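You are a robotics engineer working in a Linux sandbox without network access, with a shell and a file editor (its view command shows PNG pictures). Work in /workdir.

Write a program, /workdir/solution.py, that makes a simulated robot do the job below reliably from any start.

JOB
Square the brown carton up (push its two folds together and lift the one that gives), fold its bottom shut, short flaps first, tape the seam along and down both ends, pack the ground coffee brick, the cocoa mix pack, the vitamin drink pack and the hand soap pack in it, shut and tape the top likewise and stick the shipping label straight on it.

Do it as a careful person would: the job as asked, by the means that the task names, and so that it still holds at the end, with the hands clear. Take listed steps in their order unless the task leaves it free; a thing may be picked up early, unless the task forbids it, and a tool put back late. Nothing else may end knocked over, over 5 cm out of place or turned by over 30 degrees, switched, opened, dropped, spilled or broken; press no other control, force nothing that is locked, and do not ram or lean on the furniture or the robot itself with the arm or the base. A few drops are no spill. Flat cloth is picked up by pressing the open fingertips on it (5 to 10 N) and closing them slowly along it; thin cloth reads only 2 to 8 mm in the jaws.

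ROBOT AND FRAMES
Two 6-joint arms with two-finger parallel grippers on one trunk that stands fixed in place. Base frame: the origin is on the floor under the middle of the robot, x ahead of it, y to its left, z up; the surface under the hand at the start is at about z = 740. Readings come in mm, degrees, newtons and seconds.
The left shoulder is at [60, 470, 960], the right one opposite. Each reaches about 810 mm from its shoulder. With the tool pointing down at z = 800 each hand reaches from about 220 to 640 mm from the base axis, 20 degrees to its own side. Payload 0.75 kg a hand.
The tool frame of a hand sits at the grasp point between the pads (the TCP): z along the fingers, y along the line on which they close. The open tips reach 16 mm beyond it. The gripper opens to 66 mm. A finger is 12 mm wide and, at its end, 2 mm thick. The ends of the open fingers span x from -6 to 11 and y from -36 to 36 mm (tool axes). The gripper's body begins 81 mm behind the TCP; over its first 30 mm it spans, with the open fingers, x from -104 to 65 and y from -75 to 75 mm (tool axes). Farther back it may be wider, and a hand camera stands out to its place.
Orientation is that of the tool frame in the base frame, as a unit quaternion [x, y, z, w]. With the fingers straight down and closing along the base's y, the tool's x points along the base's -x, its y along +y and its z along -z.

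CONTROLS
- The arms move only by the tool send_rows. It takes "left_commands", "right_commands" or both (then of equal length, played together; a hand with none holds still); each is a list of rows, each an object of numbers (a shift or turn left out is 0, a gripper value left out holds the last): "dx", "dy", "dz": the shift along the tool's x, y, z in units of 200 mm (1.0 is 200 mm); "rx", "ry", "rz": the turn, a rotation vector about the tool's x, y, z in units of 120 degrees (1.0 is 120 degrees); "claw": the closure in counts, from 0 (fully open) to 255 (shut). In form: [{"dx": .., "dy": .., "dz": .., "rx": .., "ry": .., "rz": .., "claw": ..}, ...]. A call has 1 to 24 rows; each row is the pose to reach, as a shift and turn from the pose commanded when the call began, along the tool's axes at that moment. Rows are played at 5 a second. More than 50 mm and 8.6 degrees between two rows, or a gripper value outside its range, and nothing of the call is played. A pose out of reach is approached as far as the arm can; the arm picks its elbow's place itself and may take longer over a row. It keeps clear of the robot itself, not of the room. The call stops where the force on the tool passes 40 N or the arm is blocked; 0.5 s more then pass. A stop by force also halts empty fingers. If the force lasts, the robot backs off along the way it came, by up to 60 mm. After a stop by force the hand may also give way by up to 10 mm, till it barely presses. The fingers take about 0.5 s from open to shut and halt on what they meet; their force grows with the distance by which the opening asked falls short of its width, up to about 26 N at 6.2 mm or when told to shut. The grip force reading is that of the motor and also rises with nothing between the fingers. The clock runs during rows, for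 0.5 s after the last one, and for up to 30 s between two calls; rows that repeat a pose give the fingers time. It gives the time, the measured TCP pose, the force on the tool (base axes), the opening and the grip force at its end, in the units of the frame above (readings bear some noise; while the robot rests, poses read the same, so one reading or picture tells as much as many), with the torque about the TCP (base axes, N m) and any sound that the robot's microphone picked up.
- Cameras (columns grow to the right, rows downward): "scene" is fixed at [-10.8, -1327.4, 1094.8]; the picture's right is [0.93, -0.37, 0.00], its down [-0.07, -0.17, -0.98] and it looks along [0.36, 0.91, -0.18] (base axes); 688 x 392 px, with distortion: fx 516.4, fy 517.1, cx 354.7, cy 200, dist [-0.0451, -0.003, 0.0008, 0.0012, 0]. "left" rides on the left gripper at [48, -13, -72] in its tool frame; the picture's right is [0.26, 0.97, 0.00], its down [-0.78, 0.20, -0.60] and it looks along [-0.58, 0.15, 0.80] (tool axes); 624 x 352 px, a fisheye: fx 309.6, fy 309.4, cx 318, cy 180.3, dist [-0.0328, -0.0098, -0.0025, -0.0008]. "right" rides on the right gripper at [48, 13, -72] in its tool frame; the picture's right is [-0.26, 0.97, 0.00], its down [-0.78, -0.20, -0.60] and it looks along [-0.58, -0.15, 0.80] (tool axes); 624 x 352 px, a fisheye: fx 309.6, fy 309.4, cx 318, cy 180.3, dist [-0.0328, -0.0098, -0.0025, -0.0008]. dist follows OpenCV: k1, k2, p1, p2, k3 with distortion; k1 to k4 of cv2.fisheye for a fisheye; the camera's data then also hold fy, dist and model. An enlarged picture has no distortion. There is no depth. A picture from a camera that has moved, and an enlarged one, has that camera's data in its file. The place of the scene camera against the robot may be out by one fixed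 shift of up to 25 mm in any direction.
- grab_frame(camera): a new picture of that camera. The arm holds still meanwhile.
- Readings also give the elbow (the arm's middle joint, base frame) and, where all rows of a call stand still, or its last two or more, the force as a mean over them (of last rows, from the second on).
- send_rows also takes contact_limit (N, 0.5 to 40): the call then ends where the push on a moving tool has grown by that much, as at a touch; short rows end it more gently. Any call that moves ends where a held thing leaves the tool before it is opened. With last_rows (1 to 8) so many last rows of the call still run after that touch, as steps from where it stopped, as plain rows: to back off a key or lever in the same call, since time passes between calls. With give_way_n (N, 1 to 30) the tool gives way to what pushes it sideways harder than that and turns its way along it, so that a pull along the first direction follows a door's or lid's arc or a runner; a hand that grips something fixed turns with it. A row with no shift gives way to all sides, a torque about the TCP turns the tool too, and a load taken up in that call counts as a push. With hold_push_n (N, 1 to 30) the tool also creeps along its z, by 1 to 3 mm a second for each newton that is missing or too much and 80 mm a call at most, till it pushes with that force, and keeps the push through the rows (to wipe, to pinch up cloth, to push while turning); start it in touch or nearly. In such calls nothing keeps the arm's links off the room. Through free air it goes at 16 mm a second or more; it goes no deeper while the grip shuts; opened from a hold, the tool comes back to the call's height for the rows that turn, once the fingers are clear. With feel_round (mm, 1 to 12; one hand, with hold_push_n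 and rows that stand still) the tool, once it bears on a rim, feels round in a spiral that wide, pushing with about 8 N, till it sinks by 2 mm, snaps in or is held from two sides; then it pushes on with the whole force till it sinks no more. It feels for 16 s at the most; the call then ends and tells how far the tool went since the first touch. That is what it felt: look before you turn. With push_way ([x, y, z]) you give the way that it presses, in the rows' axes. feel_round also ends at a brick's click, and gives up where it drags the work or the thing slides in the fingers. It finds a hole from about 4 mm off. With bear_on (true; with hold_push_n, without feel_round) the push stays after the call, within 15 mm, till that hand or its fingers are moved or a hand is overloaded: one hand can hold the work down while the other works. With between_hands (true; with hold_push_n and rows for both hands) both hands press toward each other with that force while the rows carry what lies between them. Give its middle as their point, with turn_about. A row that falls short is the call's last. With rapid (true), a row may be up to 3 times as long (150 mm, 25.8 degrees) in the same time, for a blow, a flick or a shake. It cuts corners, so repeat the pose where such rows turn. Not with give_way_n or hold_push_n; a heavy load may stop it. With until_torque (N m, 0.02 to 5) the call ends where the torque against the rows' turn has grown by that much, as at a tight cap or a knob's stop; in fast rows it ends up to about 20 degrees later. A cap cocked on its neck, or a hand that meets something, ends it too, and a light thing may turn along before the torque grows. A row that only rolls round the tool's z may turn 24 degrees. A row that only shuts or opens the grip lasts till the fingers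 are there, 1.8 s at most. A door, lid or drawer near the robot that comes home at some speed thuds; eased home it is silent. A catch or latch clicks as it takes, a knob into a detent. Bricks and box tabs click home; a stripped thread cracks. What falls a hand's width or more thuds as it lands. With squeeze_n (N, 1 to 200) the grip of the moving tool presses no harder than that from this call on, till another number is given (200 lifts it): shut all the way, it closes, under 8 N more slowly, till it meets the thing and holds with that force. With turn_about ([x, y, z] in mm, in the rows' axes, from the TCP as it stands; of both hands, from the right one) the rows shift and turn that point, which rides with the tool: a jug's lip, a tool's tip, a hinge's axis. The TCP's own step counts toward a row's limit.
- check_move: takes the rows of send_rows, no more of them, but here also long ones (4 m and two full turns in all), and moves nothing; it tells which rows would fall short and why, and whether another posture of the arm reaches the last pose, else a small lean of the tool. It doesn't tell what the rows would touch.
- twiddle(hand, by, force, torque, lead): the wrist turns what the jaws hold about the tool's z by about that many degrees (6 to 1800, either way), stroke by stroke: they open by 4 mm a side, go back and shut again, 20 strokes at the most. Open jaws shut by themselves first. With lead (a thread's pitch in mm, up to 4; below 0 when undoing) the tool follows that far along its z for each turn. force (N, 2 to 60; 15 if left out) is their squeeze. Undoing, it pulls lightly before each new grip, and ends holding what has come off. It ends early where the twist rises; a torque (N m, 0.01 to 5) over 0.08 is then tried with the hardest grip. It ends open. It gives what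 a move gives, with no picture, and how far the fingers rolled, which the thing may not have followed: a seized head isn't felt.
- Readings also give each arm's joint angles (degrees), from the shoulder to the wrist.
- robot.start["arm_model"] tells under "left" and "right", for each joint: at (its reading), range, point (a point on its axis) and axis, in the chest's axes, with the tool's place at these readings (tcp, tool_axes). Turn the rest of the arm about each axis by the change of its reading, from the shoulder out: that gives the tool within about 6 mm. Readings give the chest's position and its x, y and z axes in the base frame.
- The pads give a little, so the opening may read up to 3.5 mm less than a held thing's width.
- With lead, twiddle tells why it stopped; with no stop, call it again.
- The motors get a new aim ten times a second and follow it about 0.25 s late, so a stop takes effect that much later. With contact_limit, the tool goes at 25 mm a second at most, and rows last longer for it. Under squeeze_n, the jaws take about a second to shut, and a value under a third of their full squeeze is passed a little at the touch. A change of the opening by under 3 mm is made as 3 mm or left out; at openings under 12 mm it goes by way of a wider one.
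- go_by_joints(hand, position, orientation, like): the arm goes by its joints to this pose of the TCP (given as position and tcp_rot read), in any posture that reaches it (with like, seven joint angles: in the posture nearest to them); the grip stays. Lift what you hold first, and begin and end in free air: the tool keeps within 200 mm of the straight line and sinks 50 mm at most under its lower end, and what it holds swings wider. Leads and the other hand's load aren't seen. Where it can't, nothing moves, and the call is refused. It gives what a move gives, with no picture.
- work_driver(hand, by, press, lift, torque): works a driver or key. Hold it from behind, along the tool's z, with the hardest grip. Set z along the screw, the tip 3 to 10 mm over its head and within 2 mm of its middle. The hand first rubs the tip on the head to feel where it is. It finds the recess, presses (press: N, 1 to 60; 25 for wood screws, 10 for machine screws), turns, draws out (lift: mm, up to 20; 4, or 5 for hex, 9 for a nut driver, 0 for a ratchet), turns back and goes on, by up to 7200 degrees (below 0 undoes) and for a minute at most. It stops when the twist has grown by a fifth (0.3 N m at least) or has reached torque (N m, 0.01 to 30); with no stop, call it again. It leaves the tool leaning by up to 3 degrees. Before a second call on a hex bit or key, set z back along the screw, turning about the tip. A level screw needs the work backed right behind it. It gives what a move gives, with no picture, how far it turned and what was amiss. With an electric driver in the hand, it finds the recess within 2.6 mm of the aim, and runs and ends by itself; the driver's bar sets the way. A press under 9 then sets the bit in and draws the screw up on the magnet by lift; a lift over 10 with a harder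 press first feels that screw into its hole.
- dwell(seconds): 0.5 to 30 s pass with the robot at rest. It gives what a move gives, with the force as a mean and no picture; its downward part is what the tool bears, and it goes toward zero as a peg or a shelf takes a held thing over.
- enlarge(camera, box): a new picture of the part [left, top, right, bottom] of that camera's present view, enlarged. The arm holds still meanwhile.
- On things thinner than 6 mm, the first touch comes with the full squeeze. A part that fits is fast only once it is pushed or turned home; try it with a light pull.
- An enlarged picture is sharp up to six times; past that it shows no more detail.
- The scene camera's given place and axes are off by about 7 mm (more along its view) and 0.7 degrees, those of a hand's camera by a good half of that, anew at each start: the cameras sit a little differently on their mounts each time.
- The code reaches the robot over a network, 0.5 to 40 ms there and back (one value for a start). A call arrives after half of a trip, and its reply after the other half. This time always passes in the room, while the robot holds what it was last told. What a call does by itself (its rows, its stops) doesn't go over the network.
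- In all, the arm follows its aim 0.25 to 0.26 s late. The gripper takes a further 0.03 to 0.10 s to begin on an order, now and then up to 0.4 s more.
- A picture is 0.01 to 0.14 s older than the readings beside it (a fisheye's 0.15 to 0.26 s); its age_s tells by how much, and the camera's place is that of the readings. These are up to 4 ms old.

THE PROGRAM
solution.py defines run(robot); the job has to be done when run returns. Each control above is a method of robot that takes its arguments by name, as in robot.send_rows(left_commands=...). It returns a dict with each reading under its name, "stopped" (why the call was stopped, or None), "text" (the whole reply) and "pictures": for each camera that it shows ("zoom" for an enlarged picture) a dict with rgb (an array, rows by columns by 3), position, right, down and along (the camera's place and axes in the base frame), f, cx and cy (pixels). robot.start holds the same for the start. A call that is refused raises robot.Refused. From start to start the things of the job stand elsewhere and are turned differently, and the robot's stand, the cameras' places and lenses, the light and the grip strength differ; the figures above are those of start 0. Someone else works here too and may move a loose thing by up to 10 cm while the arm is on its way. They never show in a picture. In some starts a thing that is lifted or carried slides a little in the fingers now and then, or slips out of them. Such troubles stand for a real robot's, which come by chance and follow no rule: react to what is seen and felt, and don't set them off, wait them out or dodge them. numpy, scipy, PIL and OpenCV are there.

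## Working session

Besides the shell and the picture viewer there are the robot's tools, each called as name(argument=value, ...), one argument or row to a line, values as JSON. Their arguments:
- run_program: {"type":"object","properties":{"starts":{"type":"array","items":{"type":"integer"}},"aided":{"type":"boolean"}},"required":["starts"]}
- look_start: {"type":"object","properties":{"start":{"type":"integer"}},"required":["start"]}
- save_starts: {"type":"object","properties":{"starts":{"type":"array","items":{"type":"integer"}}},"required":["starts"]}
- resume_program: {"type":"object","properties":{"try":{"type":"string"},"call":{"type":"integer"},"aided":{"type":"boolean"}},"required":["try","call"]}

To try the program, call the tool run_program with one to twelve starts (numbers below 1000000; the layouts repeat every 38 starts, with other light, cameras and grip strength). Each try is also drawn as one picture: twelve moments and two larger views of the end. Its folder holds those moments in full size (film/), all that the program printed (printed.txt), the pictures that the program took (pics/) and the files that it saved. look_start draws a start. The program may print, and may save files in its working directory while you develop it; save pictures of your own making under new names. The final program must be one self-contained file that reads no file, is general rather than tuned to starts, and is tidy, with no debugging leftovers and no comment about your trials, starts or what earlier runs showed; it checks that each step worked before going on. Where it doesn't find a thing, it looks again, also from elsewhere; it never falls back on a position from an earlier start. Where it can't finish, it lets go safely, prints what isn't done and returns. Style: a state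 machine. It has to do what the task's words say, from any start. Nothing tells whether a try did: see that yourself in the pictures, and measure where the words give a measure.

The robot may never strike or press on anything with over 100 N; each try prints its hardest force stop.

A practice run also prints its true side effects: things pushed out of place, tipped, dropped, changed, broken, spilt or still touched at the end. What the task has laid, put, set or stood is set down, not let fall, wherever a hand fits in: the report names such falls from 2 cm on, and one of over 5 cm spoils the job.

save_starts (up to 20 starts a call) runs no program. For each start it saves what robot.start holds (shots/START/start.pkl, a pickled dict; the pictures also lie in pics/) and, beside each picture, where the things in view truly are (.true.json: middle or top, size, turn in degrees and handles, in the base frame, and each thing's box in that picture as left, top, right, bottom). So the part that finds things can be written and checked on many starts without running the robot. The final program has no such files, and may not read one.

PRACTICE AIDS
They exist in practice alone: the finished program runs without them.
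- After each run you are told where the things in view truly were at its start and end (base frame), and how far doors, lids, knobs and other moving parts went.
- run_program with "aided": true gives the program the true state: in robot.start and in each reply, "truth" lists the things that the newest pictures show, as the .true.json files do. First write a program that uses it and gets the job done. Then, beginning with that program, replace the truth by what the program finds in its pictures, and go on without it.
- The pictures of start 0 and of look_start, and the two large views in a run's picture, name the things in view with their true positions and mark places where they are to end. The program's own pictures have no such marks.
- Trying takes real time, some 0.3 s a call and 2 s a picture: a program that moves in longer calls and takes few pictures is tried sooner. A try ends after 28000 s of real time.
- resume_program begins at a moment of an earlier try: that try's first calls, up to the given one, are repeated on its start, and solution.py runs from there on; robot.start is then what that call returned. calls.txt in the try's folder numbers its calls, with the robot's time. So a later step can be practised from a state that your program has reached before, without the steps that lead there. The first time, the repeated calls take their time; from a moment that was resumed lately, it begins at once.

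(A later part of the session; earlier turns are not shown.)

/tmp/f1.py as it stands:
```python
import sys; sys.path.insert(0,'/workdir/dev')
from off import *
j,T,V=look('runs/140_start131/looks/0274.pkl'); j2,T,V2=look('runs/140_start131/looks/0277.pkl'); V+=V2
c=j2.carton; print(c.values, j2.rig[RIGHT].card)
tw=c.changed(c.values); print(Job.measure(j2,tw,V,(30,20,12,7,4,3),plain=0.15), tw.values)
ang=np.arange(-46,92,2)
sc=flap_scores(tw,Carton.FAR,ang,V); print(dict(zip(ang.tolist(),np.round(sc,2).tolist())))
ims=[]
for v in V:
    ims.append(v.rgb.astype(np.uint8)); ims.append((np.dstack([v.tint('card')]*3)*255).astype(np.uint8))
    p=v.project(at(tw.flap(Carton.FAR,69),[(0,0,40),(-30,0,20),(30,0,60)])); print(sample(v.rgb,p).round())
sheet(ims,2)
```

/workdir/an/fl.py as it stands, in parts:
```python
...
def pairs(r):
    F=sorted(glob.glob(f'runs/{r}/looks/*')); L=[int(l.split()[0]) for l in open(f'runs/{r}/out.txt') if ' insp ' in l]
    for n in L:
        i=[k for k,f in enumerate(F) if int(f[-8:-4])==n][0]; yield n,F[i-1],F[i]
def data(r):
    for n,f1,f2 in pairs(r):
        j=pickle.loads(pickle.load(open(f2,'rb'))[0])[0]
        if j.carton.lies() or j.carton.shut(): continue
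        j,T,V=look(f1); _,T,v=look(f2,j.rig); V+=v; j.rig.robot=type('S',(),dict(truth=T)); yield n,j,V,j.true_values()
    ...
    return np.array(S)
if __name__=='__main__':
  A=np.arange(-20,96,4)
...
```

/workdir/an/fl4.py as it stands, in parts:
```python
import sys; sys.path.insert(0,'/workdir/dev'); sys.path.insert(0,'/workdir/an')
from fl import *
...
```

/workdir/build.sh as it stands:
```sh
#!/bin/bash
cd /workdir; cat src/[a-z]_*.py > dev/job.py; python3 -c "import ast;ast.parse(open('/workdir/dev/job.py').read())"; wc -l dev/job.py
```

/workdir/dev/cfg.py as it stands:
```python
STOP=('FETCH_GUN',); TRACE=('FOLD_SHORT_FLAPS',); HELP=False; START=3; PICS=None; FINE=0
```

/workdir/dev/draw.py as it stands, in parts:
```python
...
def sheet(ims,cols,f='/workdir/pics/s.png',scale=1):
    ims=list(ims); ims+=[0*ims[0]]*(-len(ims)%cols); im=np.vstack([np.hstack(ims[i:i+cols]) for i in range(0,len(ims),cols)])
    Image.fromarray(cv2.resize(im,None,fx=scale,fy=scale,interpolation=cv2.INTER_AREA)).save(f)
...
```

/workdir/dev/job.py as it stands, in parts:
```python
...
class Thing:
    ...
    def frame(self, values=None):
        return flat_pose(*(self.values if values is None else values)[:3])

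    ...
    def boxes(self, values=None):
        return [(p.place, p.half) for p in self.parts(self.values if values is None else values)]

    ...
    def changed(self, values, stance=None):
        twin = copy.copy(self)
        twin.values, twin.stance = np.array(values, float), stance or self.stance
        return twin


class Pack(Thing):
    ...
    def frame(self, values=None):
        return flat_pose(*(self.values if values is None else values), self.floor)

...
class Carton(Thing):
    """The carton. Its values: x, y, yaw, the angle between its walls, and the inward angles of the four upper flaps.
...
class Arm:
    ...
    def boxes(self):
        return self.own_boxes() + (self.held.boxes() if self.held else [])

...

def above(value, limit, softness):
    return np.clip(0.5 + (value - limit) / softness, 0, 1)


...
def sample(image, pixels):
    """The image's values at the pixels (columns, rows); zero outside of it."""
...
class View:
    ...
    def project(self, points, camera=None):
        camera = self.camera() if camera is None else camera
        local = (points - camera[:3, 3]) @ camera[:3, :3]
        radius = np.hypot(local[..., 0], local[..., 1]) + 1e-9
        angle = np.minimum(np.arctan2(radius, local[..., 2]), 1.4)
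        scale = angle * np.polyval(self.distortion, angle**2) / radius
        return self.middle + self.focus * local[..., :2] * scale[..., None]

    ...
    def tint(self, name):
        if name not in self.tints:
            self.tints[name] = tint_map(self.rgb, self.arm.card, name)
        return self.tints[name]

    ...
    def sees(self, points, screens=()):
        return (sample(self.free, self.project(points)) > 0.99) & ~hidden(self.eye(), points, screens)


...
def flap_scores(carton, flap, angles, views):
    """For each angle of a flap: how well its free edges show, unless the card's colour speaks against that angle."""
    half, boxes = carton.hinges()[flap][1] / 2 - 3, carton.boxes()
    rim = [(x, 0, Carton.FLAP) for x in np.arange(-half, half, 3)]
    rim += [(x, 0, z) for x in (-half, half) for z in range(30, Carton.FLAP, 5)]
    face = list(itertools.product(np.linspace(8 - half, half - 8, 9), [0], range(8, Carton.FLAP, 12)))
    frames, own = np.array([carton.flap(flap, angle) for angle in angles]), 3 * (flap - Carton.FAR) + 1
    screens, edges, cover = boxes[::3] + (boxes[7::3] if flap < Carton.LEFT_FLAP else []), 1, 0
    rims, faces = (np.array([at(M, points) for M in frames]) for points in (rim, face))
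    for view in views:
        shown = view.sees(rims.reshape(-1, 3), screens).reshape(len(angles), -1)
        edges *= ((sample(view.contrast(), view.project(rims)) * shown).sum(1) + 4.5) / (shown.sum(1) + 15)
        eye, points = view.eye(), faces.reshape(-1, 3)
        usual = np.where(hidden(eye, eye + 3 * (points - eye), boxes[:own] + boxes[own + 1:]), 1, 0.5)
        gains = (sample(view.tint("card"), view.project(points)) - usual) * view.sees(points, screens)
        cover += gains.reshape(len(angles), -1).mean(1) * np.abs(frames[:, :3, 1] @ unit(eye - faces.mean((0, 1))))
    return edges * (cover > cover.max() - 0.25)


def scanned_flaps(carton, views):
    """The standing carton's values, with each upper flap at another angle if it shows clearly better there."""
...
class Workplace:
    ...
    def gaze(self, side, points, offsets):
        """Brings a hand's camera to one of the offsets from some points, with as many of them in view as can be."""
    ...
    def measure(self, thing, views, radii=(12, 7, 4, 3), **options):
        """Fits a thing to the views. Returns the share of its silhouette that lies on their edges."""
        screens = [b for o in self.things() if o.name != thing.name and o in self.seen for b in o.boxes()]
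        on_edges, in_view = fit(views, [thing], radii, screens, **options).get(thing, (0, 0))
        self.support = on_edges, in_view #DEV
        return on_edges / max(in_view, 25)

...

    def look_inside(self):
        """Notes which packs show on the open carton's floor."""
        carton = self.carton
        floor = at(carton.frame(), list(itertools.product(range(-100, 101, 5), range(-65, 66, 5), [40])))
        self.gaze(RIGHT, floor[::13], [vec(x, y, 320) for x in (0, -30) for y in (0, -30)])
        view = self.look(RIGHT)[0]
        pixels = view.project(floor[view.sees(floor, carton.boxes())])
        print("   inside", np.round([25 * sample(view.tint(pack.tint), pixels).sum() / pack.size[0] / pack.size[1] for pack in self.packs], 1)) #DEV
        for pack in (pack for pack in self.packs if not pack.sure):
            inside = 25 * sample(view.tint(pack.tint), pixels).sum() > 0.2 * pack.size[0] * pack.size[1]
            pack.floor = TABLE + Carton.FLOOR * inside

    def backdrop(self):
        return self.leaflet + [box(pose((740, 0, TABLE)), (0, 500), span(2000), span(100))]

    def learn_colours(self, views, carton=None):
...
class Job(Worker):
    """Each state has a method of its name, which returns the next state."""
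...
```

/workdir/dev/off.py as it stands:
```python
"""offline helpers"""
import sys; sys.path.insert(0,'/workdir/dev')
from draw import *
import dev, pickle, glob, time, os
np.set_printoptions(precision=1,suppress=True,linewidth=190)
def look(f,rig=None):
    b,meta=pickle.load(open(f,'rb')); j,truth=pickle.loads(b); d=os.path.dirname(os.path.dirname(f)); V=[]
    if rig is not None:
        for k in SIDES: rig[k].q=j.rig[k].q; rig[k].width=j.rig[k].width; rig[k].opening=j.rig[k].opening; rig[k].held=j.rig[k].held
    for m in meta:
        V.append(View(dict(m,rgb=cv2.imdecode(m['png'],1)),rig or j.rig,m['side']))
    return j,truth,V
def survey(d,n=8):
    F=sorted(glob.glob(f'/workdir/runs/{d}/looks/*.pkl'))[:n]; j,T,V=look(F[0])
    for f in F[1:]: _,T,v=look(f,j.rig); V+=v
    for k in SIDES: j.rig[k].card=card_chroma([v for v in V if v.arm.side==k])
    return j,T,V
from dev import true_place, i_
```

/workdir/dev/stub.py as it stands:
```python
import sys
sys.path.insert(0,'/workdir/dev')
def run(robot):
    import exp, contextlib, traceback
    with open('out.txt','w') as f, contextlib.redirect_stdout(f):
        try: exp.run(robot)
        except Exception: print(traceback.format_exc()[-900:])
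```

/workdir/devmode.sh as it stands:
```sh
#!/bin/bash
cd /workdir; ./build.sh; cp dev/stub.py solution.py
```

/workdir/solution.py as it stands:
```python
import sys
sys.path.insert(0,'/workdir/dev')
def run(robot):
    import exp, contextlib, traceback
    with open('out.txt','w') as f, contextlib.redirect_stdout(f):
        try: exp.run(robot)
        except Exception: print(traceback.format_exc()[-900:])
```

View /workdir/pics/s.png

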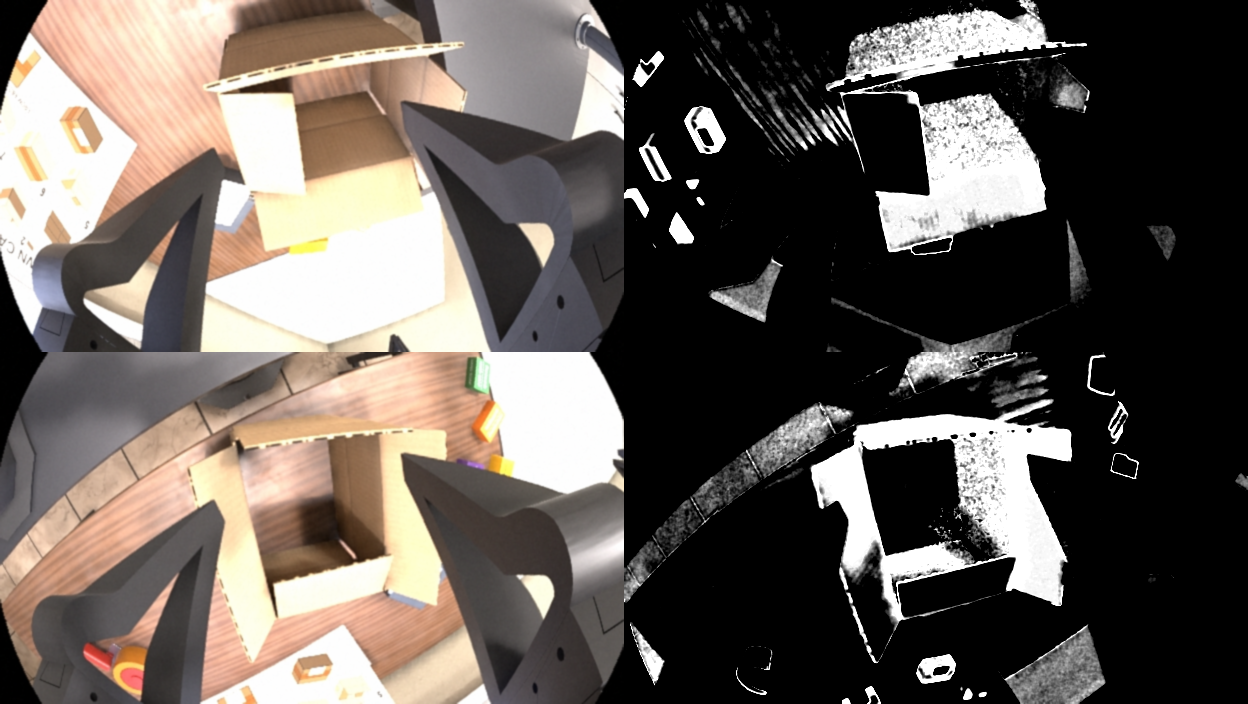

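```bash
cd /workdir && cp dev/job.py /tmp/job_old.py && python3 - <<'E'
import sys
sys.path.insert(0,'an'); from sub import *
sub('d','''        gains = (sample(view.tint("card"), view.project(points)) - usual) * view.sees(points, screens)
''','''        pixels = view.project(points)
        telling = view.sees(points, screens) & (sample(view.rgb, pixels)[:, 1] < GLARE)
        gains = (sample(view.tint("card"), pixels) - usual) * telling
''')
sub('d','''def above(value, limit, softness):''','''GLARE = 248     # from this level of green on, a pixel is too bright to tell card from other things


def above(value, limit, softness):''')
E
./devmode.sh; python3 /tmp/f1.py | sed -n 3p | cut -c600-; cat > an/fl5.py <<'E'
import sys; sys.path.insert(0,'/workdir/dev'); sys.path.insert(0,'/workdir/an')
from fl import *
import job
from multiprocessing import Pool
def one(r):
    o=[]; k=0; gl=0
    for n,j,V,t in data(r):
        c=j.carton; t=np.where(np.isnan(t),c.values,t)
        if np.abs(t[:2]-c.values[:2]).max()>200: continue
        tw=c.changed(t); Job.measure(j,tw,V,(7,4,3),plain=0.15); k+=1
        res={}
        for g in (999,248):
            job.GLARE=g
            res[g]=[np.abs(scanned_flaps(tw.changed(np.r_[tw.values[:4],fl]),V)-t)[4:].max()>14 for fl in (tw.values[4:],(70,70,48,48))]
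        if res[999]!=res[248]: o.append(f"   {n} old {res[999]} new {res[248]}")
    return r,k,o
if __name__=='__main__':
    for r,k,o in Pool(2).imap(one,sys.argv[1:]): print(r,k,*o,flush=True)
E
time timeout 400 python3 an/fl5.py 140_start131 $(cd runs; ls -d 137_* 13[0-4]_* 12[5-9]_* 2>/dev/null | head -24)
```

```text
3014 dev/job.py
: 0.23, 78: 0.21, 80: 0.18, 82: 0.17, 84: 0.17, 86: 0.18, 88: 0.19, 90: 0.2}
140_start131 8    264 old [np.False_, np.False_] new [np.False_, np.True_]    277 old [np.True_, np.True_] new [np.False_, np.True_]    294 old [np.True_, np.True_] new [np.False_, np.True_]    311 old [np.True_, np.True_] new [np.False_, np.True_]    328 old [np.True_, np.True_] new [np.False_, np.True_]    345 old [np.True_, np.True_] new [np.False_, np.True_]
125_start77 1
126_start77 1
127_start77 1
128_start82 0
129_start82 0
130_start83 20
130_start84 20
130_start85 20
130_start86 20
130_start87 20
130_start88 20
130_start89 20
130_start90 20
131_start84 0
132_start114 20
132_start115 20
132_start116 20
132_start91 20
132_start92 20
132_start93 20
132_start94 21
132_start95 20
133_start115 0
134_start20 20
real	3m40.765s
user	6m59.418s
sys	0m2.553s
```

```bash
cd /workdir && echo "STOP=(); TRACE=('TURN_OVER',); HELP=False; START=3; PICS=None; FINE=0" > dev/cfg.py; grep -n "def half_turn" -A 32 src/h_skills.py; grep -n "is not where it was sent" -B 22 -A 6 src/c_rig.py
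```

```text
471:    def half_turn(self):
472-        """Both hands press on the long walls, lift the carton, roll it over and set it on its taped bottom."""
473-        rig, carton = self.rig, self.carton
474-        spot = self.turning_spot()
475-        turned = carton.moved(spot, "upright", 180 - carton.values[Carton.WALL], [0] * 4)
476-        ways = {side: half_turn_way(carton, side)[:4] + half_turn_way(carton.moved(spot), side)[3:] for side in SIDES}
477-
478-        def go(first, last, step):
479-            rig.move({side: way[first:last] for side, way in ways.items()}, step, 4.5)
480-
481-        for side in SIDES:
482-            self.approach(side, [ways[side]], OPEN)
483-        go(1, 2, 10)
484-        rig.settle(*SIDES)
485-        for side in SIDES:
486-            rig[side].exert(-10 * SIGN[side] * carton.mouth()[:3, 1], TIP)
487-        go(2, 3, 2)
488-        go(3, -3, 10)
489-        go(-3, -2, 6)
490-        carton.stance, carton.values = turned.stance, turned.values
491-        for side in SIDES:
492-            rig[side].exert()
493-        go(-2, None, 10)
494-
495-    def stow(self, pack):
496-        """Lowers the pack in the left hand into the carton, and lets go of it close over the floor."""
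497-        rig, arm = self.rig, self.rig[LEFT]
498-        held = arm.held
499-        self.approach(LEFT, [packing_way(self.carton, pack, inv(held.in_tool()))], step=28)
500-        self.check_hold()
501-        way = packing_way(self.carton, pack, inv(held.in_tool()))
502-        rig.move({LEFT: way[1]}, 14)
503-        rig.settle(LEFT)
222-        """Plays joint goals, one a row. An opening is one value or a list with one for each row."""
223-        count = max(len(track) for track in tracks.values())
224-        steps = {side: [] for side in tracks}
225-        last = {side: self[side].commanded for side in tracks}
226-        row, short = 0, False
227-        while row < count or short:
228-            short = False
229-            for side, track in tracks.items():
230-                M = self[side].command(track[min(row, len(track) - 1)])
231-                length, turn = gap_between(last[side], M)
232-                excess = max(length / ROW_LENGTH, turn / ROW_TURN)
233-                if excess > 1:
234-                    M, short = between(last[side], M, [1 / excess])[0], True
235-                wanted = listed((openings or {}).get(side, [None]))
236-                steps[side].append((M, wanted[min(row, len(wanted) - 1)]))
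237-                last[side] = M
238-            row += 1
239-        for first in range(0, row, ROWS_PER_CALL):
240-            self.send({side: steps[side][first:first + ROWS_PER_CALL] for side in tracks}, options)
241-        for side in tracks:
242-            if self[side].astray():
243-                self.wake(side)
244:                raise Stopped(f"the {side} arm is not where it was sent")
245-
246-    def send(self, steps, options):
247-        commands = {}
248-        for side, poses in steps.items():
249-            arm, rows = self[side], []
250-            for M, opening in poses:
```

run_program(
  starts=[131,126],
  aided=true,
)

```text
start 131: the program ran to its end; ended at 1126 s after 663 calls; force stops 0; side effects: none; picture: runs/141_start131/film.png
truly, at the start (base frame, mm): brown carton middle [404.0, -144.0, 742.0], turned -105.0 degrees; ground coffee brick middle [481.0, 189.0, 760.0], turned -108.0 degrees; brown carton inside top [361.0, -133.0, 818.0], turned -105.0 degrees; cocoa mix pack middle [291.0, 173.0, 758.0], turned 89.0 degrees; vitamin drink pack middle [412.0, 71.0, 755.0], turned 70.0 degrees; hand soap pack middle [387.0, 225.0, 755.0], turned -101.0 degrees; shipping label middle [611.0, 62.0, 815.0], turned -56.0 degrees; brown carton left wall middle [413.0, -110.0, 748.0], turned to 2.0 degrees (shut 90.0, open 0.0); brown carton left bottom flap middle [331.0, -89.0, 748.0], turned to 0.0 degrees (shut 90.0, open 0.0); brown carton front bottom flap middle [318.0, -122.0, 742.0], turned to 0.0 degrees (shut 90.0, open 0.0); brown carton back wall middle [366.0, -289.0, 751.0], turned to 178.0 degrees (shut 90.0, open 0.0); brown carton left top flap middle [495.0, -132.0, 748.0], turned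 to 0.0 degrees (shut 90.0, open 0.0); brown carton front top flap middle [490.0, -167.0, 742.0], turned to 0.0 degrees (shut 90.0, open 0.0); brown carton back bottom flap middle [280.0, -266.0, 751.0], turned to 0.0 degrees (shut 90.0, open 0.0); brown carton back top flap middle [452.0, -312.0, 751.0], turned to 0.0 degrees (shut 90.0, open 0.0); brown carton right bottom flap middle [275.0, -301.0, 744.0], turned to -0.0 degrees (shut 90.0, open 0.0)
truly, at the end (base frame, mm): brown carton middle [383.0, 130.0, 792.0], turned -25.0 degrees; ground coffee brick middle [382.0, 0.0, 767.0], turned -24.0 degrees; brown carton inside top [350.0, 61.0, 748.0], turned -25.0 degrees; cocoa mix pack middle [321.0, 116.0, 765.0], turned 156.0 degrees; vitamin drink pack middle [413.0, 70.0, 762.0], turned -25.0 degrees; hand soap pack middle [420.0, 314.0, 755.0], turned -30.0 degrees; shipping label middle [611.0, 62.0, 815.0], turned -56.0 degrees; brown carton front top flap middle [392.0, 149.0, 875.0], turned to -32.8 degrees (shut 90.0, open 0.0); red tape gun middle [505.0, -556.0, 769.0], turned 21.0 degrees; brown carton left top flap middle [252.0, 108.0, 877.0], turned to 0.0 degrees (shut 90.0, open 0.0); brown carton back top flap middle [314.0, -30.0, 875.0], turned to -33.2 degrees (shut 90.0, open 0.0); brown carton right top flap middle [454.0, 12.0, 877.0], turned to -0.0 degrees (shut 90.0, open 0.0); brown carton left wall middle [252.0, 108.0, 792.0], turned to 87.4 degrees (shut 90.0, open 0.0); brown carton front bottom flap middle [367.0, 96.0, 742.0], turned to 90.1 degrees (shut 90.0, open 0.0)
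truly, parts that move: brown carton left wall turns from 90 (shut) to 0 (open) degrees: 2 at the start, 2 to 135 on the way, 87.4 at the end; brown carton left bottom flap turns from 90 (shut) to 0 (open) degrees: 0 at the start, 0 to 135 on the way, 89.8 at the end; brown carton front bottom flap turns from 90 (shut) to 0 (open) degrees: 0 at the start, -53.6 to 90.3 on the way, 90.1 at the end; brown carton back wall turns from 90 (shut) to 0 (open) degrees: 178 at the start, 45 to 178 on the way, 92.6 at the end; brown carton left top flap turns from 90 (shut) to 0 (open) degrees: 0 at the start, 0 to 0 on the way, 0 at the end; brown carton front top flap turns from 90 (shut) to 0 (open) degrees: 0 at the start, -67.2 to 1.5 on the way, -32.8 at the end; brown carton back bottom flap turns from 90 (shut) to 0 (open) degrees: 0 at the start, -53 to 90.7 on the way, 90 at the end; brown carton back top flap turns from 90 (shut) to 0 (open) degrees: 0 at the start, -67.7 to 3.4 on the way, -33.2 at the end

start 126: the program ran to its end; ended at 1371 s after 800 calls; force stops 0; side effects: none; picture: runs/141_start126/film.png
truly, at the start (base frame, mm): brown carton middle [470.0, -85.0, 742.0], turned -90.0 degrees; ground coffee brick middle [385.0, 110.0, 760.0], turned 0.0 degrees; brown carton inside top [425.0, -85.0, 818.0], turned -90.0 degrees; cocoa mix pack middle [438.0, 194.0, 758.0], turned 169.0 degrees; vitamin drink pack middle [494.0, 92.0, 755.0], turned -73.0 degrees; hand soap pack middle [433.0, 276.0, 755.0], turned 1.0 degrees; shipping label middle [595.0, 150.0, 815.0], turned -90.0 degrees; brown carton front bottom flap middle [381.0, -85.0, 742.0], turned to 0.0 degrees (shut 90.0, open 0.0); brown carton left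 bottom flap middle [385.0, -50.0, 748.0], turned to 0.0 degrees (shut 90.0, open 0.0); brown carton back bottom flap middle [381.0, -235.0, 751.0], turned to 0.0 degrees (shut 90.0, open 0.0); brown carton right bottom flap middle [385.0, -270.0, 744.0], turned to -0.0 degrees (shut 90.0, open 0.0); brown carton left wall middle [470.0, -50.0, 748.0], turned to 2.0 degrees (shut 90.0, open 0.0); brown carton back wall middle [470.0, -235.0, 751.0], turned to 178.0 degrees (shut 90.0, open 0.0); label feeder middle [621.0, 150.0, 777.0], turned -90.0 degrees; brown carton right wall middle [470.0, -270.0, 744.0], turned to 2.0 degrees (shut 90.0, open 0.0); brown carton left top flap middle [555.0, -50.0, 748.0], turned to 0.0 degrees (shut 90.0, open 0.0)
truly, at the end (base frame, mm): brown carton middle [404.0, 9.0, 792.0], turned -16.0 degrees; brown carton inside top [383.0, -64.0, 748.0], turned -16.0 degrees; shipping label middle [394.0, -27.0, 845.0], turned -106.0 degrees; red tape gun middle [486.0, -474.0, 769.0], turned 10.0 degrees; brown carton back top flap middle [378.0, -103.0, 843.0], turned to 89.8 degrees (shut 90.0, open 0.0); brown carton back wall middle [368.0, -140.0, 792.0], turned to 92.4 degrees (shut 90.0, open 0.0); brown carton right top flap middle [457.0, -87.0, 839.0], turned to 90.0 degrees (shut 90.0, open 0.0); brown carton right wall middle [494.0, -96.0, 792.0], turned to 87.6 degrees (shut 90.0, open 0.0); brown carton front top flap middle [394.0, -27.0, 843.0], turned to 90.3 degrees (shut 90.0, open 0.0); brown carton left top flap middle [316.0, -44.0, 839.0], turned to 90.0 degrees (shut 90.0, open 0.0); label feeder middle [621.0, 150.0, 777.0], turned -90.0 degrees; brown carton back bottom flap middle [378.0, -103.0,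 742.0], turned to 90.0 degrees (shut 90.0, open 0.0)
truly, parts that move: brown carton front bottom flap turns from 90 (shut) to 0 (open) degrees: 0 at the start, -54.5 to 90.3 on the way, 90 at the end; brown carton left bottom flap turns from 90 (shut) to 0 (open) degrees: 0 at the start, 0 to 129.6 on the way, 89.7 at the end; brown carton back bottom flap turns from 90 (shut) to 0 (open) degrees: 0 at the start, -54.4 to 90.7 on the way, 90 at the end; brown carton right bottom flap turns from 90 (shut) to 0 (open) degrees: -0 at the start, -0 to 128.8 on the way, 89.7 at the end; brown carton left wall turns from 90 (shut) to 0 (open) degrees: 2 at the start, 2 to 135 on the way, 87.6 at the end; brown carton back wall turns from 90 (shut) to 0 (open) degrees: 178 at the start, 45 to 178 on the way, 92.4 at the end; brown carton right wall turns from 90 (shut) to 0 (open) degrees: 2 at the start, 2 to 135 on the way, 87.6 at the end; brown carton left top flap turns from 90 (shut) to 0 (open) degrees: 0 at the start, 0 to 130.1 on the way, 90 at the end
```

```bash
cd /workdir && grep -v -E "^  [0-9]+ [lr]\[" runs/141_start131/out.txt | cut -c1-170 | tail -75; grep -E "not where|Not done|job is" runs/141_start126/out.txt
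```

```text
  398 see tape g 16/28 [213,-681,-161] by [4,-1,-1] err[-443,-128,-2]
  404 see tape g 38/42 [654,-549,21] by [5,0,1] err[-2,4,0]
404 t=701 CHECK_TAPE
  410 insp 0.61 uptur [363,-67,-9,87,90,90,90,90] err [-3,0,0,0,0,0,0,0] 
   gains [15 17 27]
   gains [36 32 33]
   gains [ 4  5  4 21 32 39 43 47 48 49 48 48]
   gains [38 36 33 35 39 46 50 55 54 57 55 57]
422 t=728 TURN_OVER
436 t=773 CHECK_TURN
  443 insp 0.84 uprig [356,-66,-9,91,-4,2,-1,-1] err [-5,2,0,-1,-4,2,0,-2] 
443 t=786 SPREAD_FLAPS
  449 insp 0.85 uprig [357,-66,-9,92,-3,0,-2,-1] err [-4,1,0,0,-3,0,-1,-2] 
465 t=833 CHECK_PACKS
  471 insp 0.78 uprig [350,60,-25,93,-3,-1,-31,-37] err [-4,1,0,0,-3,-1,2,-3] 
   inside [0. 0. 0. 0.]
475 t=845 FETCH_PACK
  478 see ground BAD 0/46 [538,360,0] by [0,0,0] err[2,52,2]
478 t=849 FETCH_PACK
  481 see ground 38/40 [533,309,-2] by [0,-6,-2] err[-3,1,0]
  484 see ground 46/46 [532,310,-2] by [0,1,0] err[-4,2,0]
489 t=860 STOW_PACK
  495 insp 0.75 uprig [349,60,-25,93,-3,-1,-29,-37] err [-4,1,0,0,-3,-1,4,-4] 
  503 see ground 36/36 [-1,0,-4,0,-1,0] by [-1,0,-4,0,-1,0] err[-3,0,0]
   lag stow [ 2. -1.  0.]
510 t=901 CHECK_PACKS
  516 insp 0.74 uprig [349,60,-25,93,-3,-1,-31,-37] err [-5,1,0,0,-3,-1,2,-3] 
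   inside [0.7 0.  0.  0. ]
520 t=914 FETCH_PACK
  523 see cocoa  45/52 [311,360,150] by [-1,0,0] err[-5,1,0]
528 t=924 STOW_PACK
  534 insp 0.70 uprig [349,60,-25,92,-4,-1,-30,-44] err [-5,1,0,0,-4,-1,3,-10] 
  541 see cocoa  39/40 [1,0,-1,1,-2,1] by [1,0,-1,1,-2,1] err[-4,0,-1]
   lag stow [-1.  1. -0.]
547 t=955 CHECK_PACKS
  553 insp 0.74 uprig [350,60,-25,93,-3,-1,-29,-37] err [-4,1,0,0,-3,-1,4,-4] 
   inside [0.7 1.  0.  0. ]
557 t=969 FETCH_PACK
  560 see vitami 44/44 [419,406,-179] by [0,0,0] err[-4,1,0]
565 t=978 STOW_PACK
  571 insp 0.79 uprig [349,60,-25,93,-3,-2,-30,-37] err [-4,1,0,0,-3,-2,3,-3] 
  577 see vitami 26/33 [-3,0,-1,0,3,1] by [-3,0,-1,0,3,1] err[-5,1,-1]
   lag stow [-1.  1.  2.]
583 t=1016 CHECK_PACKS
  589 insp 0.78 uprig [350,60,-25,93,-3,-1,-30,-37] err [-4,1,0,0,-3,-1,2,-3] 
   inside [1.8 1.  0.2 0. ]
593 t=1030 FETCH_PACK
  596 see vitami 19/19 [414,68,-24] by [6,-5,1] err[1,-2,1]
FETCH_PACK: no hand can get at the vitamin drink pack
596 t=1033 RECOVER
603 t=1045 CHECK_PACKS
  609 insp 0.75 uprig [350,60,-25,93,-3,-2,-31,-37] err [-4,1,0,0,-3,-2,2,-3] 
   inside [1.8 1.  0.2 0. ]
613 t=1058 FETCH_PACK
FETCH_PACK: no hand can get at the vitamin drink pack
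613 t=1058 RECOVER
619 t=1066 CHECK_PACKS
  625 insp 0.73 uprig [349,60,-25,93,-2,-1,-30,-37] err [-4,1,0,0,-2,-1,3,-3] 
   inside [1.4 0.7 0.1 0. ]
629 t=1079 FETCH_PACK
FETCH_PACK: no hand can get at the vitamin drink pack
629 t=1079 RECOVER
635 t=1087 CHECK_PACKS
  641 insp 0.78 uprig [350,60,-25,93,-3,-3,-31,-37] err [-4,1,0,0,-3,-3,2,-3] 
   inside [1.8 0.7 0.2 0. ]
645 t=1100 FETCH_PACK
FETCH_PACK: no hand can get at the vitamin drink pack
645 t=1100 RECOVER
651 t=1108 CHECK_PACKS
  657 insp 0.77 uprig [350,60,-25,93,-3,-1,-31,-37] err [-4,1,0,0,-3,-1,2,-3] 
   inside [1.3 1.  0.2 0. ]
661 t=1121 FETCH_PACK
FETCH_PACK: no hand can get at the vitamin drink pack
661 t=1121 GIVE_UP
Not done: packing the vitamin drink pack, packing the hand soap pack, taping the top, sticking the label on
The job is done.
```

```bash
cd /workdir && ls runs/141_start131/looks | sed -n '55,75p' | tr '\n' ' '; cat > /tmp/f2.py <<'E'
import sys; sys.path.insert(0,'/workdir/dev')
from off import *
ims=[]
for n in (593,629):
    j,T,V=look('runs/141_start131/looks/%04d.pkl'%n); v=V[0]
    ims.append(v.rgb.astype(np.uint8)); ims.append((np.dstack([v.tint('orange'),v.tint('yellow'),v.tint('purple')])*255).astype(np.uint8))
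    for nm in ('vitamin drink pack','ground coffee brick'):
        p=v.project(vec(*T[nm]['centre'])+np.array([(0,0,15),(-20,15,15),(25,-20,15)])); print(nm,sample(v.rgb,p).round().tolist())
sheet(ims,2)
E
python3 /tmp/f2.py; sed -n 60,100p src/b_things.py; grep -h "inside" runs/13[0-7]*/out.txt | sed 's/[][]//g' | awk '$4>0.05{print $4}' | sort -n | uniq -c | head -12 | tr '\n' ';'
```

```text
0329.pkl 0331.pkl 0336.pkl 0340.pkl 0343.pkl 0353.pkl 0384.pkl 0392.pkl 0395.pkl 0398.pkl 0401.pkl 0404.pkl 0407.pkl 0410.pkl 0413.pkl 0416.pkl 0419.pkl 0422.pkl 0440.pkl 0443.pkl 0446.pkl 
    def changed(self, values, stance=None):
        twin = copy.copy(self)
        twin.values, twin.stance = np.array(values, float), stance or self.stance
        return twin


class Pack(Thing):
    period, hand, squeeze = 180, LEFT, 12

    def __init__(self, name, tint, size, quarter):
        super().__init__(0, 0, 0)
        self.name, self.tint, self.size, self.quarter = name, tint, size, quarter
        self.grasp, self.opening = (size[1] - 6, size[1] + 3), min(OPEN, size[1] + 14)
        self.floor, self.moves = TABLE, 0

    def packed(self):
        return self.floor > TABLE

    @property
    def top(self):
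        return self.floor + self.size[2]

    def frame(self, values=None):
        return flat_pose(*(self.values if values is None else values), self.floor)

    def parts(self, values):
        return [part(self.frame(values), span(self.size[0]), span(self.size[1]), (0, self.size[2]), "solid", self.tint)]


class Label(Thing):
    """The shipping label. Its frame is in its middle, with x away from the end by which it is taken."""

    name, tint = "shipping label", "white"
    LENGTH, WIDTH = 114, 76

    def __init__(self, M, droop=(0, 0)):
        super().__init__(*M[:2, 3], yaw_of(M))
        self.top, self.droop = M[2, 3], droop

    def frame(self, values=None):
      1 0.1;      1 1.;     28 1.1;     21 1.2;      8 1.3;      5 1.4;Traceback (most recent call last):
  File "/tmp/f2.py", line 5, in <module>
    j,T,V=look('runs/141_start131/looks/%04d.pkl'%n); v=V[0]
          ~~~~^^^^^^^^^^^^^^^^^^^^^^^^^^^^^^^^^^^^^^
  File "/workdir/dev/off.py", line 7, in look
    b,meta=pickle.load(open(f,'rb')); j,truth=pickle.loads(b); d=os.path.dirname(os.path.dirname(f)); V=[]
                       ~~~~^^^^^^^^
FileNotFoundError: [Errno 2] No such file or directory: 'runs/141_start131/looks/0593.pkl'
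```

View /workdir/pics/s.png

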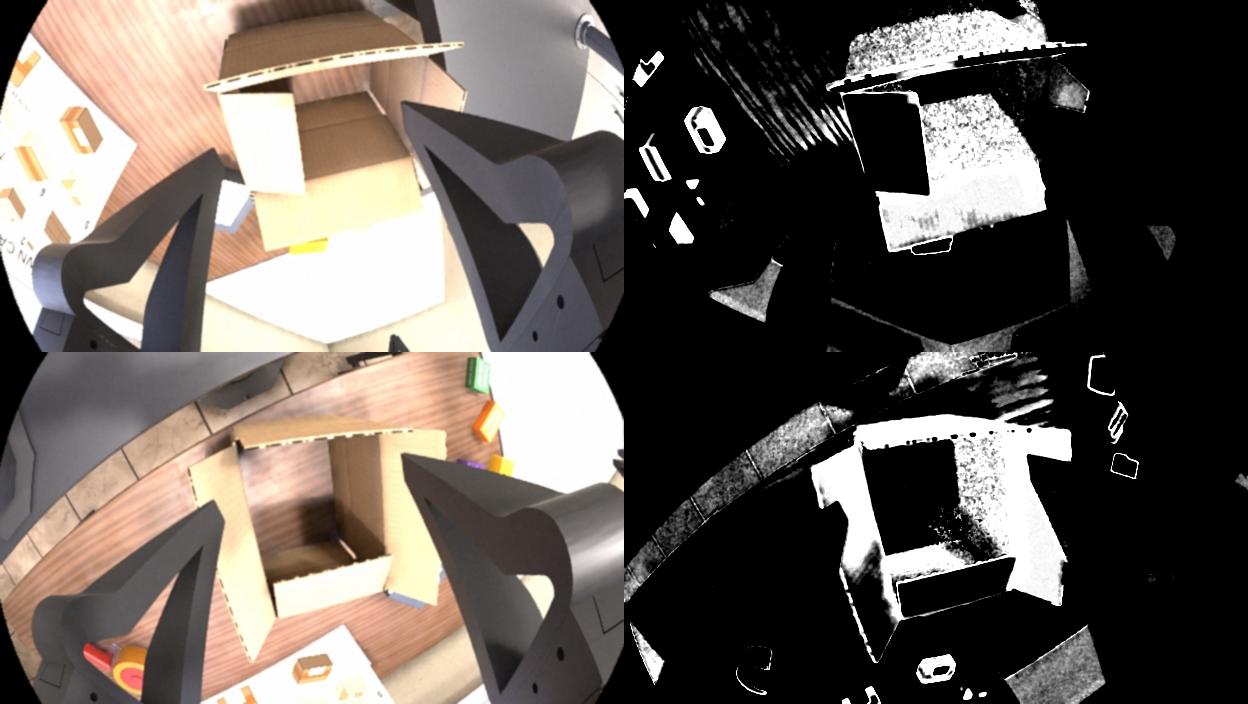

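```bash
cd /workdir && ls runs/141_start131/looks | tail -22 | tr '\n' ' '; sed -i 's/(593,629)/(592,628)/' /tmp/f2.py; python3 /tmp/f2.py && cp pics/s.png pics/inside131.png
```

```text
0553.pkl 0556.pkl 0560.pkl 0568.pkl 0571.pkl 0577.pkl 0586.pkl 0589.pkl 0592.pkl 0596.pkl 0606.pkl 0609.pkl 0612.pkl 0622.pkl 0625.pkl 0628.pkl 0638.pkl 0641.pkl 0644.pkl 0654.pkl 0657.pkl 0660.pkl vitamin drink pack [[252.0, 245.0, 157.0], [252.0, 246.0, 171.0], [253.0, 239.0, 138.0]]
ground coffee brick [[255.0, 255.0, 255.0], [254.0, 254.0, 255.0], [254.0, 249.0, 135.0]]
vitamin drink pack [[253.0, 253.0, 167.0], [254.0, 252.0, 178.0], [254.0, 251.0, 154.0]]
ground coffee brick [[253.0, 253.0, 254.0], [255.0, 254.0, 254.0], [255.0, 255.0, 190.0]]
```

View /workdir/pics/inside131.png

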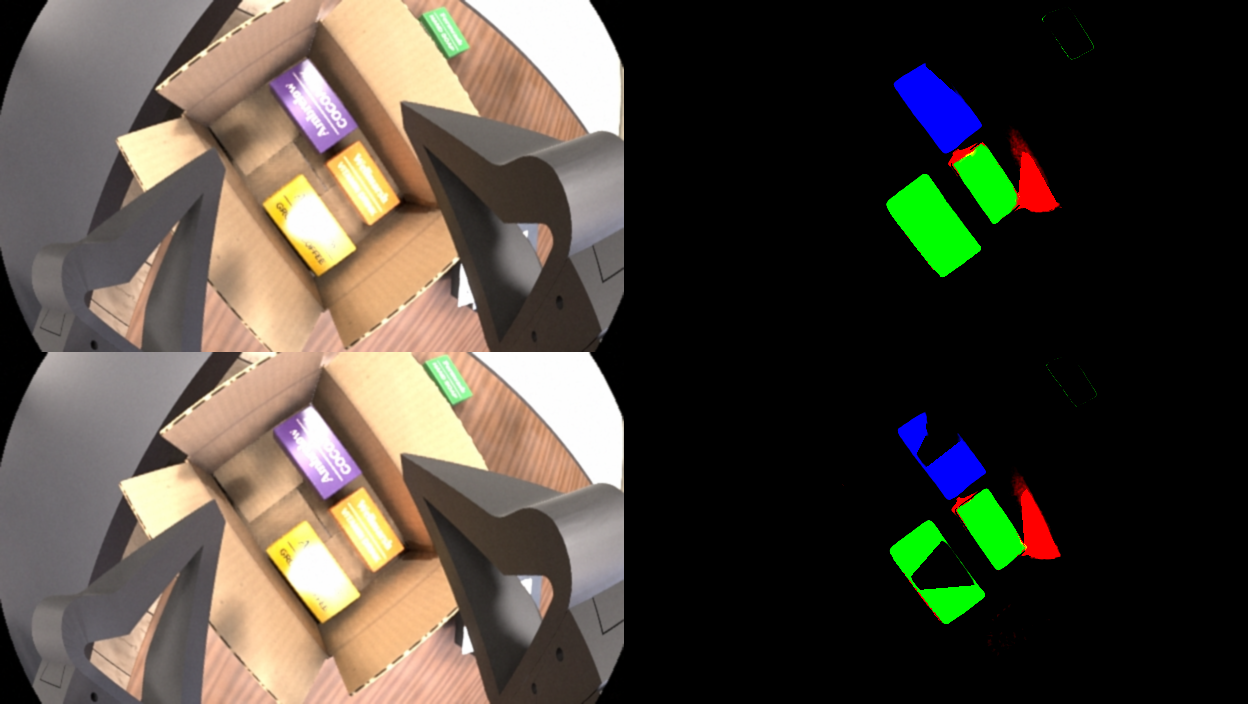

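```bash
cd /workdir && python3 - <<'E'
import sys
sys.path.insert(0,'an'); from sub import *
cut('f','    def look_inside(self):','    def backdrop(self):','''    def look_inside(self):
        """Notes which packs show in the open carton. Glare shifts tints, so in a pack's own quarter any will do."""
        carton, cells = self.carton, np.array(list(itertools.product(range(-100, 101, 5), range(-65, 66, 5), [40])))
        floor = at(carton.frame(), cells)
        self.gaze(RIGHT, floor[::13], [vec(x, y, 320) for x in (0, -30) for y in (0, -30)])
        view = self.look(RIGHT)[0]
        pixels, areas = view.project(floor), 25 * view.sees(floor, carton.boxes())
        covered = {pack: areas * sample(view.tint(pack.tint), pixels) for pack in self.packs}
        for pack in (pack for pack in self.packs if not pack.sure):
            top, quarter = pack.size[0] * pack.size[1], (np.sign(cells[:, :2]) == pack.quarter).all(1)
            inside = covered[pack].sum() > 0.2 * top or sum(covered.values())[quarter].sum() > 0.5 * top
            print("   inside", pack.name[:6], round(covered[pack].sum() / top, 1), round(sum(covered.values())[quarter].sum() / top, 1)) #DEV
            pack.floor = TABLE + Carton.FLOOR * inside

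''')
E
./devmode.sh; cat > an/ins.py <<'E'
import sys,re; sys.path.insert(0,'/workdir/dev')
from off import *
from multiprocessing import Pool
def one(r):
    o=[]; F=sorted(glob.glob(f'runs/{r}/looks/*')); N=[int(f[-8:-4]) for f in F]; last=None
    for l in open(f'runs/{r}/out.txt'):
        if ' insp ' in l: last=int(l.split()[0])
        if l.startswith('   inside ['):
            j,T,V=look(F[N.index(last)+1]); view=V[0]; carton=j.carton
            cells=np.array(list(itertools.product(range(-100, 101, 5), range(-65, 66, 5), [40]))); floor=at(carton.frame(),cells)
            pixels, areas = view.project(floor), 25 * view.sees(floor, carton.boxes())
            cov={p: areas*sample(view.tint(p.tint),pixels) for p in j.packs}
            for p in j.packs:
                top,q=p.size[0]*p.size[1],(np.sign(cells[:,:2])==p.quarter).all(1)
                c=at(inv(carton.frame()),vec(*T[p.name]['centre'])); true=abs(c[0])<110 and abs(c[1])<75
                o.append((r,last,p.name[:5],true,round(cov[p].sum()/top,2),round(sum(cov.values())[q].sum()/top,2)))
    return o
if __name__=='__main__':
    R=[x for o in Pool(2).imap(one,sys.argv[1:]) for x in o]
    I=[x for x in R if x[3]]; O=[x for x in R if not x[3]]; print(len(I),len(O))
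    print('inside, lowest quarter',sorted(I,key=lambda x:x[5])[:4]); print('inside, lowest own',sorted(I,key=lambda x:x[4])[:7])
    print('outside, highest quarter',sorted(O,key=lambda x:-x[5])[:4]); print('outside, highest own',sorted(O,key=lambda x:-x[4])[:4])
E
time timeout 300 python3 an/ins.py $(cd runs; ls -d 141_* 137_* 130_* 132_* 134_*) | sed 's/np\.[a-z0-9_]*//g; s/np.True_/T/g'
```

```text
3016 dev/job.py
345 343
inside, lowest quarter [('132_start115', 757, 'groun', True_, (0.44), (0.39)), ('132_start92', 477, 'groun', True_, (0.45), (0.4)), ('132_start116', 625, 'cocoa', True_, (0.41), (0.41)), ('132_start115', 793, 'groun', True_, (0.47), (0.43))]
inside, lowest own [('141_start131', 625, 'vitam', True_, (0.15), (1.11)), ('141_start131', 641, 'vitam', True_, (0.17), (1.1)), ('141_start131', 589, 'vitam', True_, (0.19), (1.11)), ('141_start131', 657, 'vitam', True_, (0.22), (1.15)), ('141_start131', 609, 'vitam', True_, (0.24), (1.14)), ('132_start116', 625, 'cocoa', True_, (0.41), (0.41)), ('132_start115', 757, 'groun', True_, (0.44), (0.39))]
outside, highest quarter [('134_start26', 383, 'vitam', False_, (0.0), (0.01)), ('134_start27', 419, 'vitam', False_, (0.0), (0.01)), ('134_start27', 459, 'vitam', False_, (0.0), (0.01)), ('134_start27', 476, 'vitam', False_, (0.01), (0.01))]
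outside, highest own [('134_start22', 560, 'vitam', False_, (0.06), (0.0)), ('130_start85', 447, 'vitam', False_, (0.05), (0.0)), ('134_start20', 470, 'vitam', False_, (0.04), (0.0)), ('134_start20', 505, 'vitam', False_, (0.04), (0.0))]
real	0m17.740s
user	0m33.092s
sys	0m0.750s
```

```bash
cd /workdir && echo "STOP=(); TRACE=(); HELP=False; START=3; PICS=None; FINE=0" > dev/cfg.py
```

```text
(no output)
```

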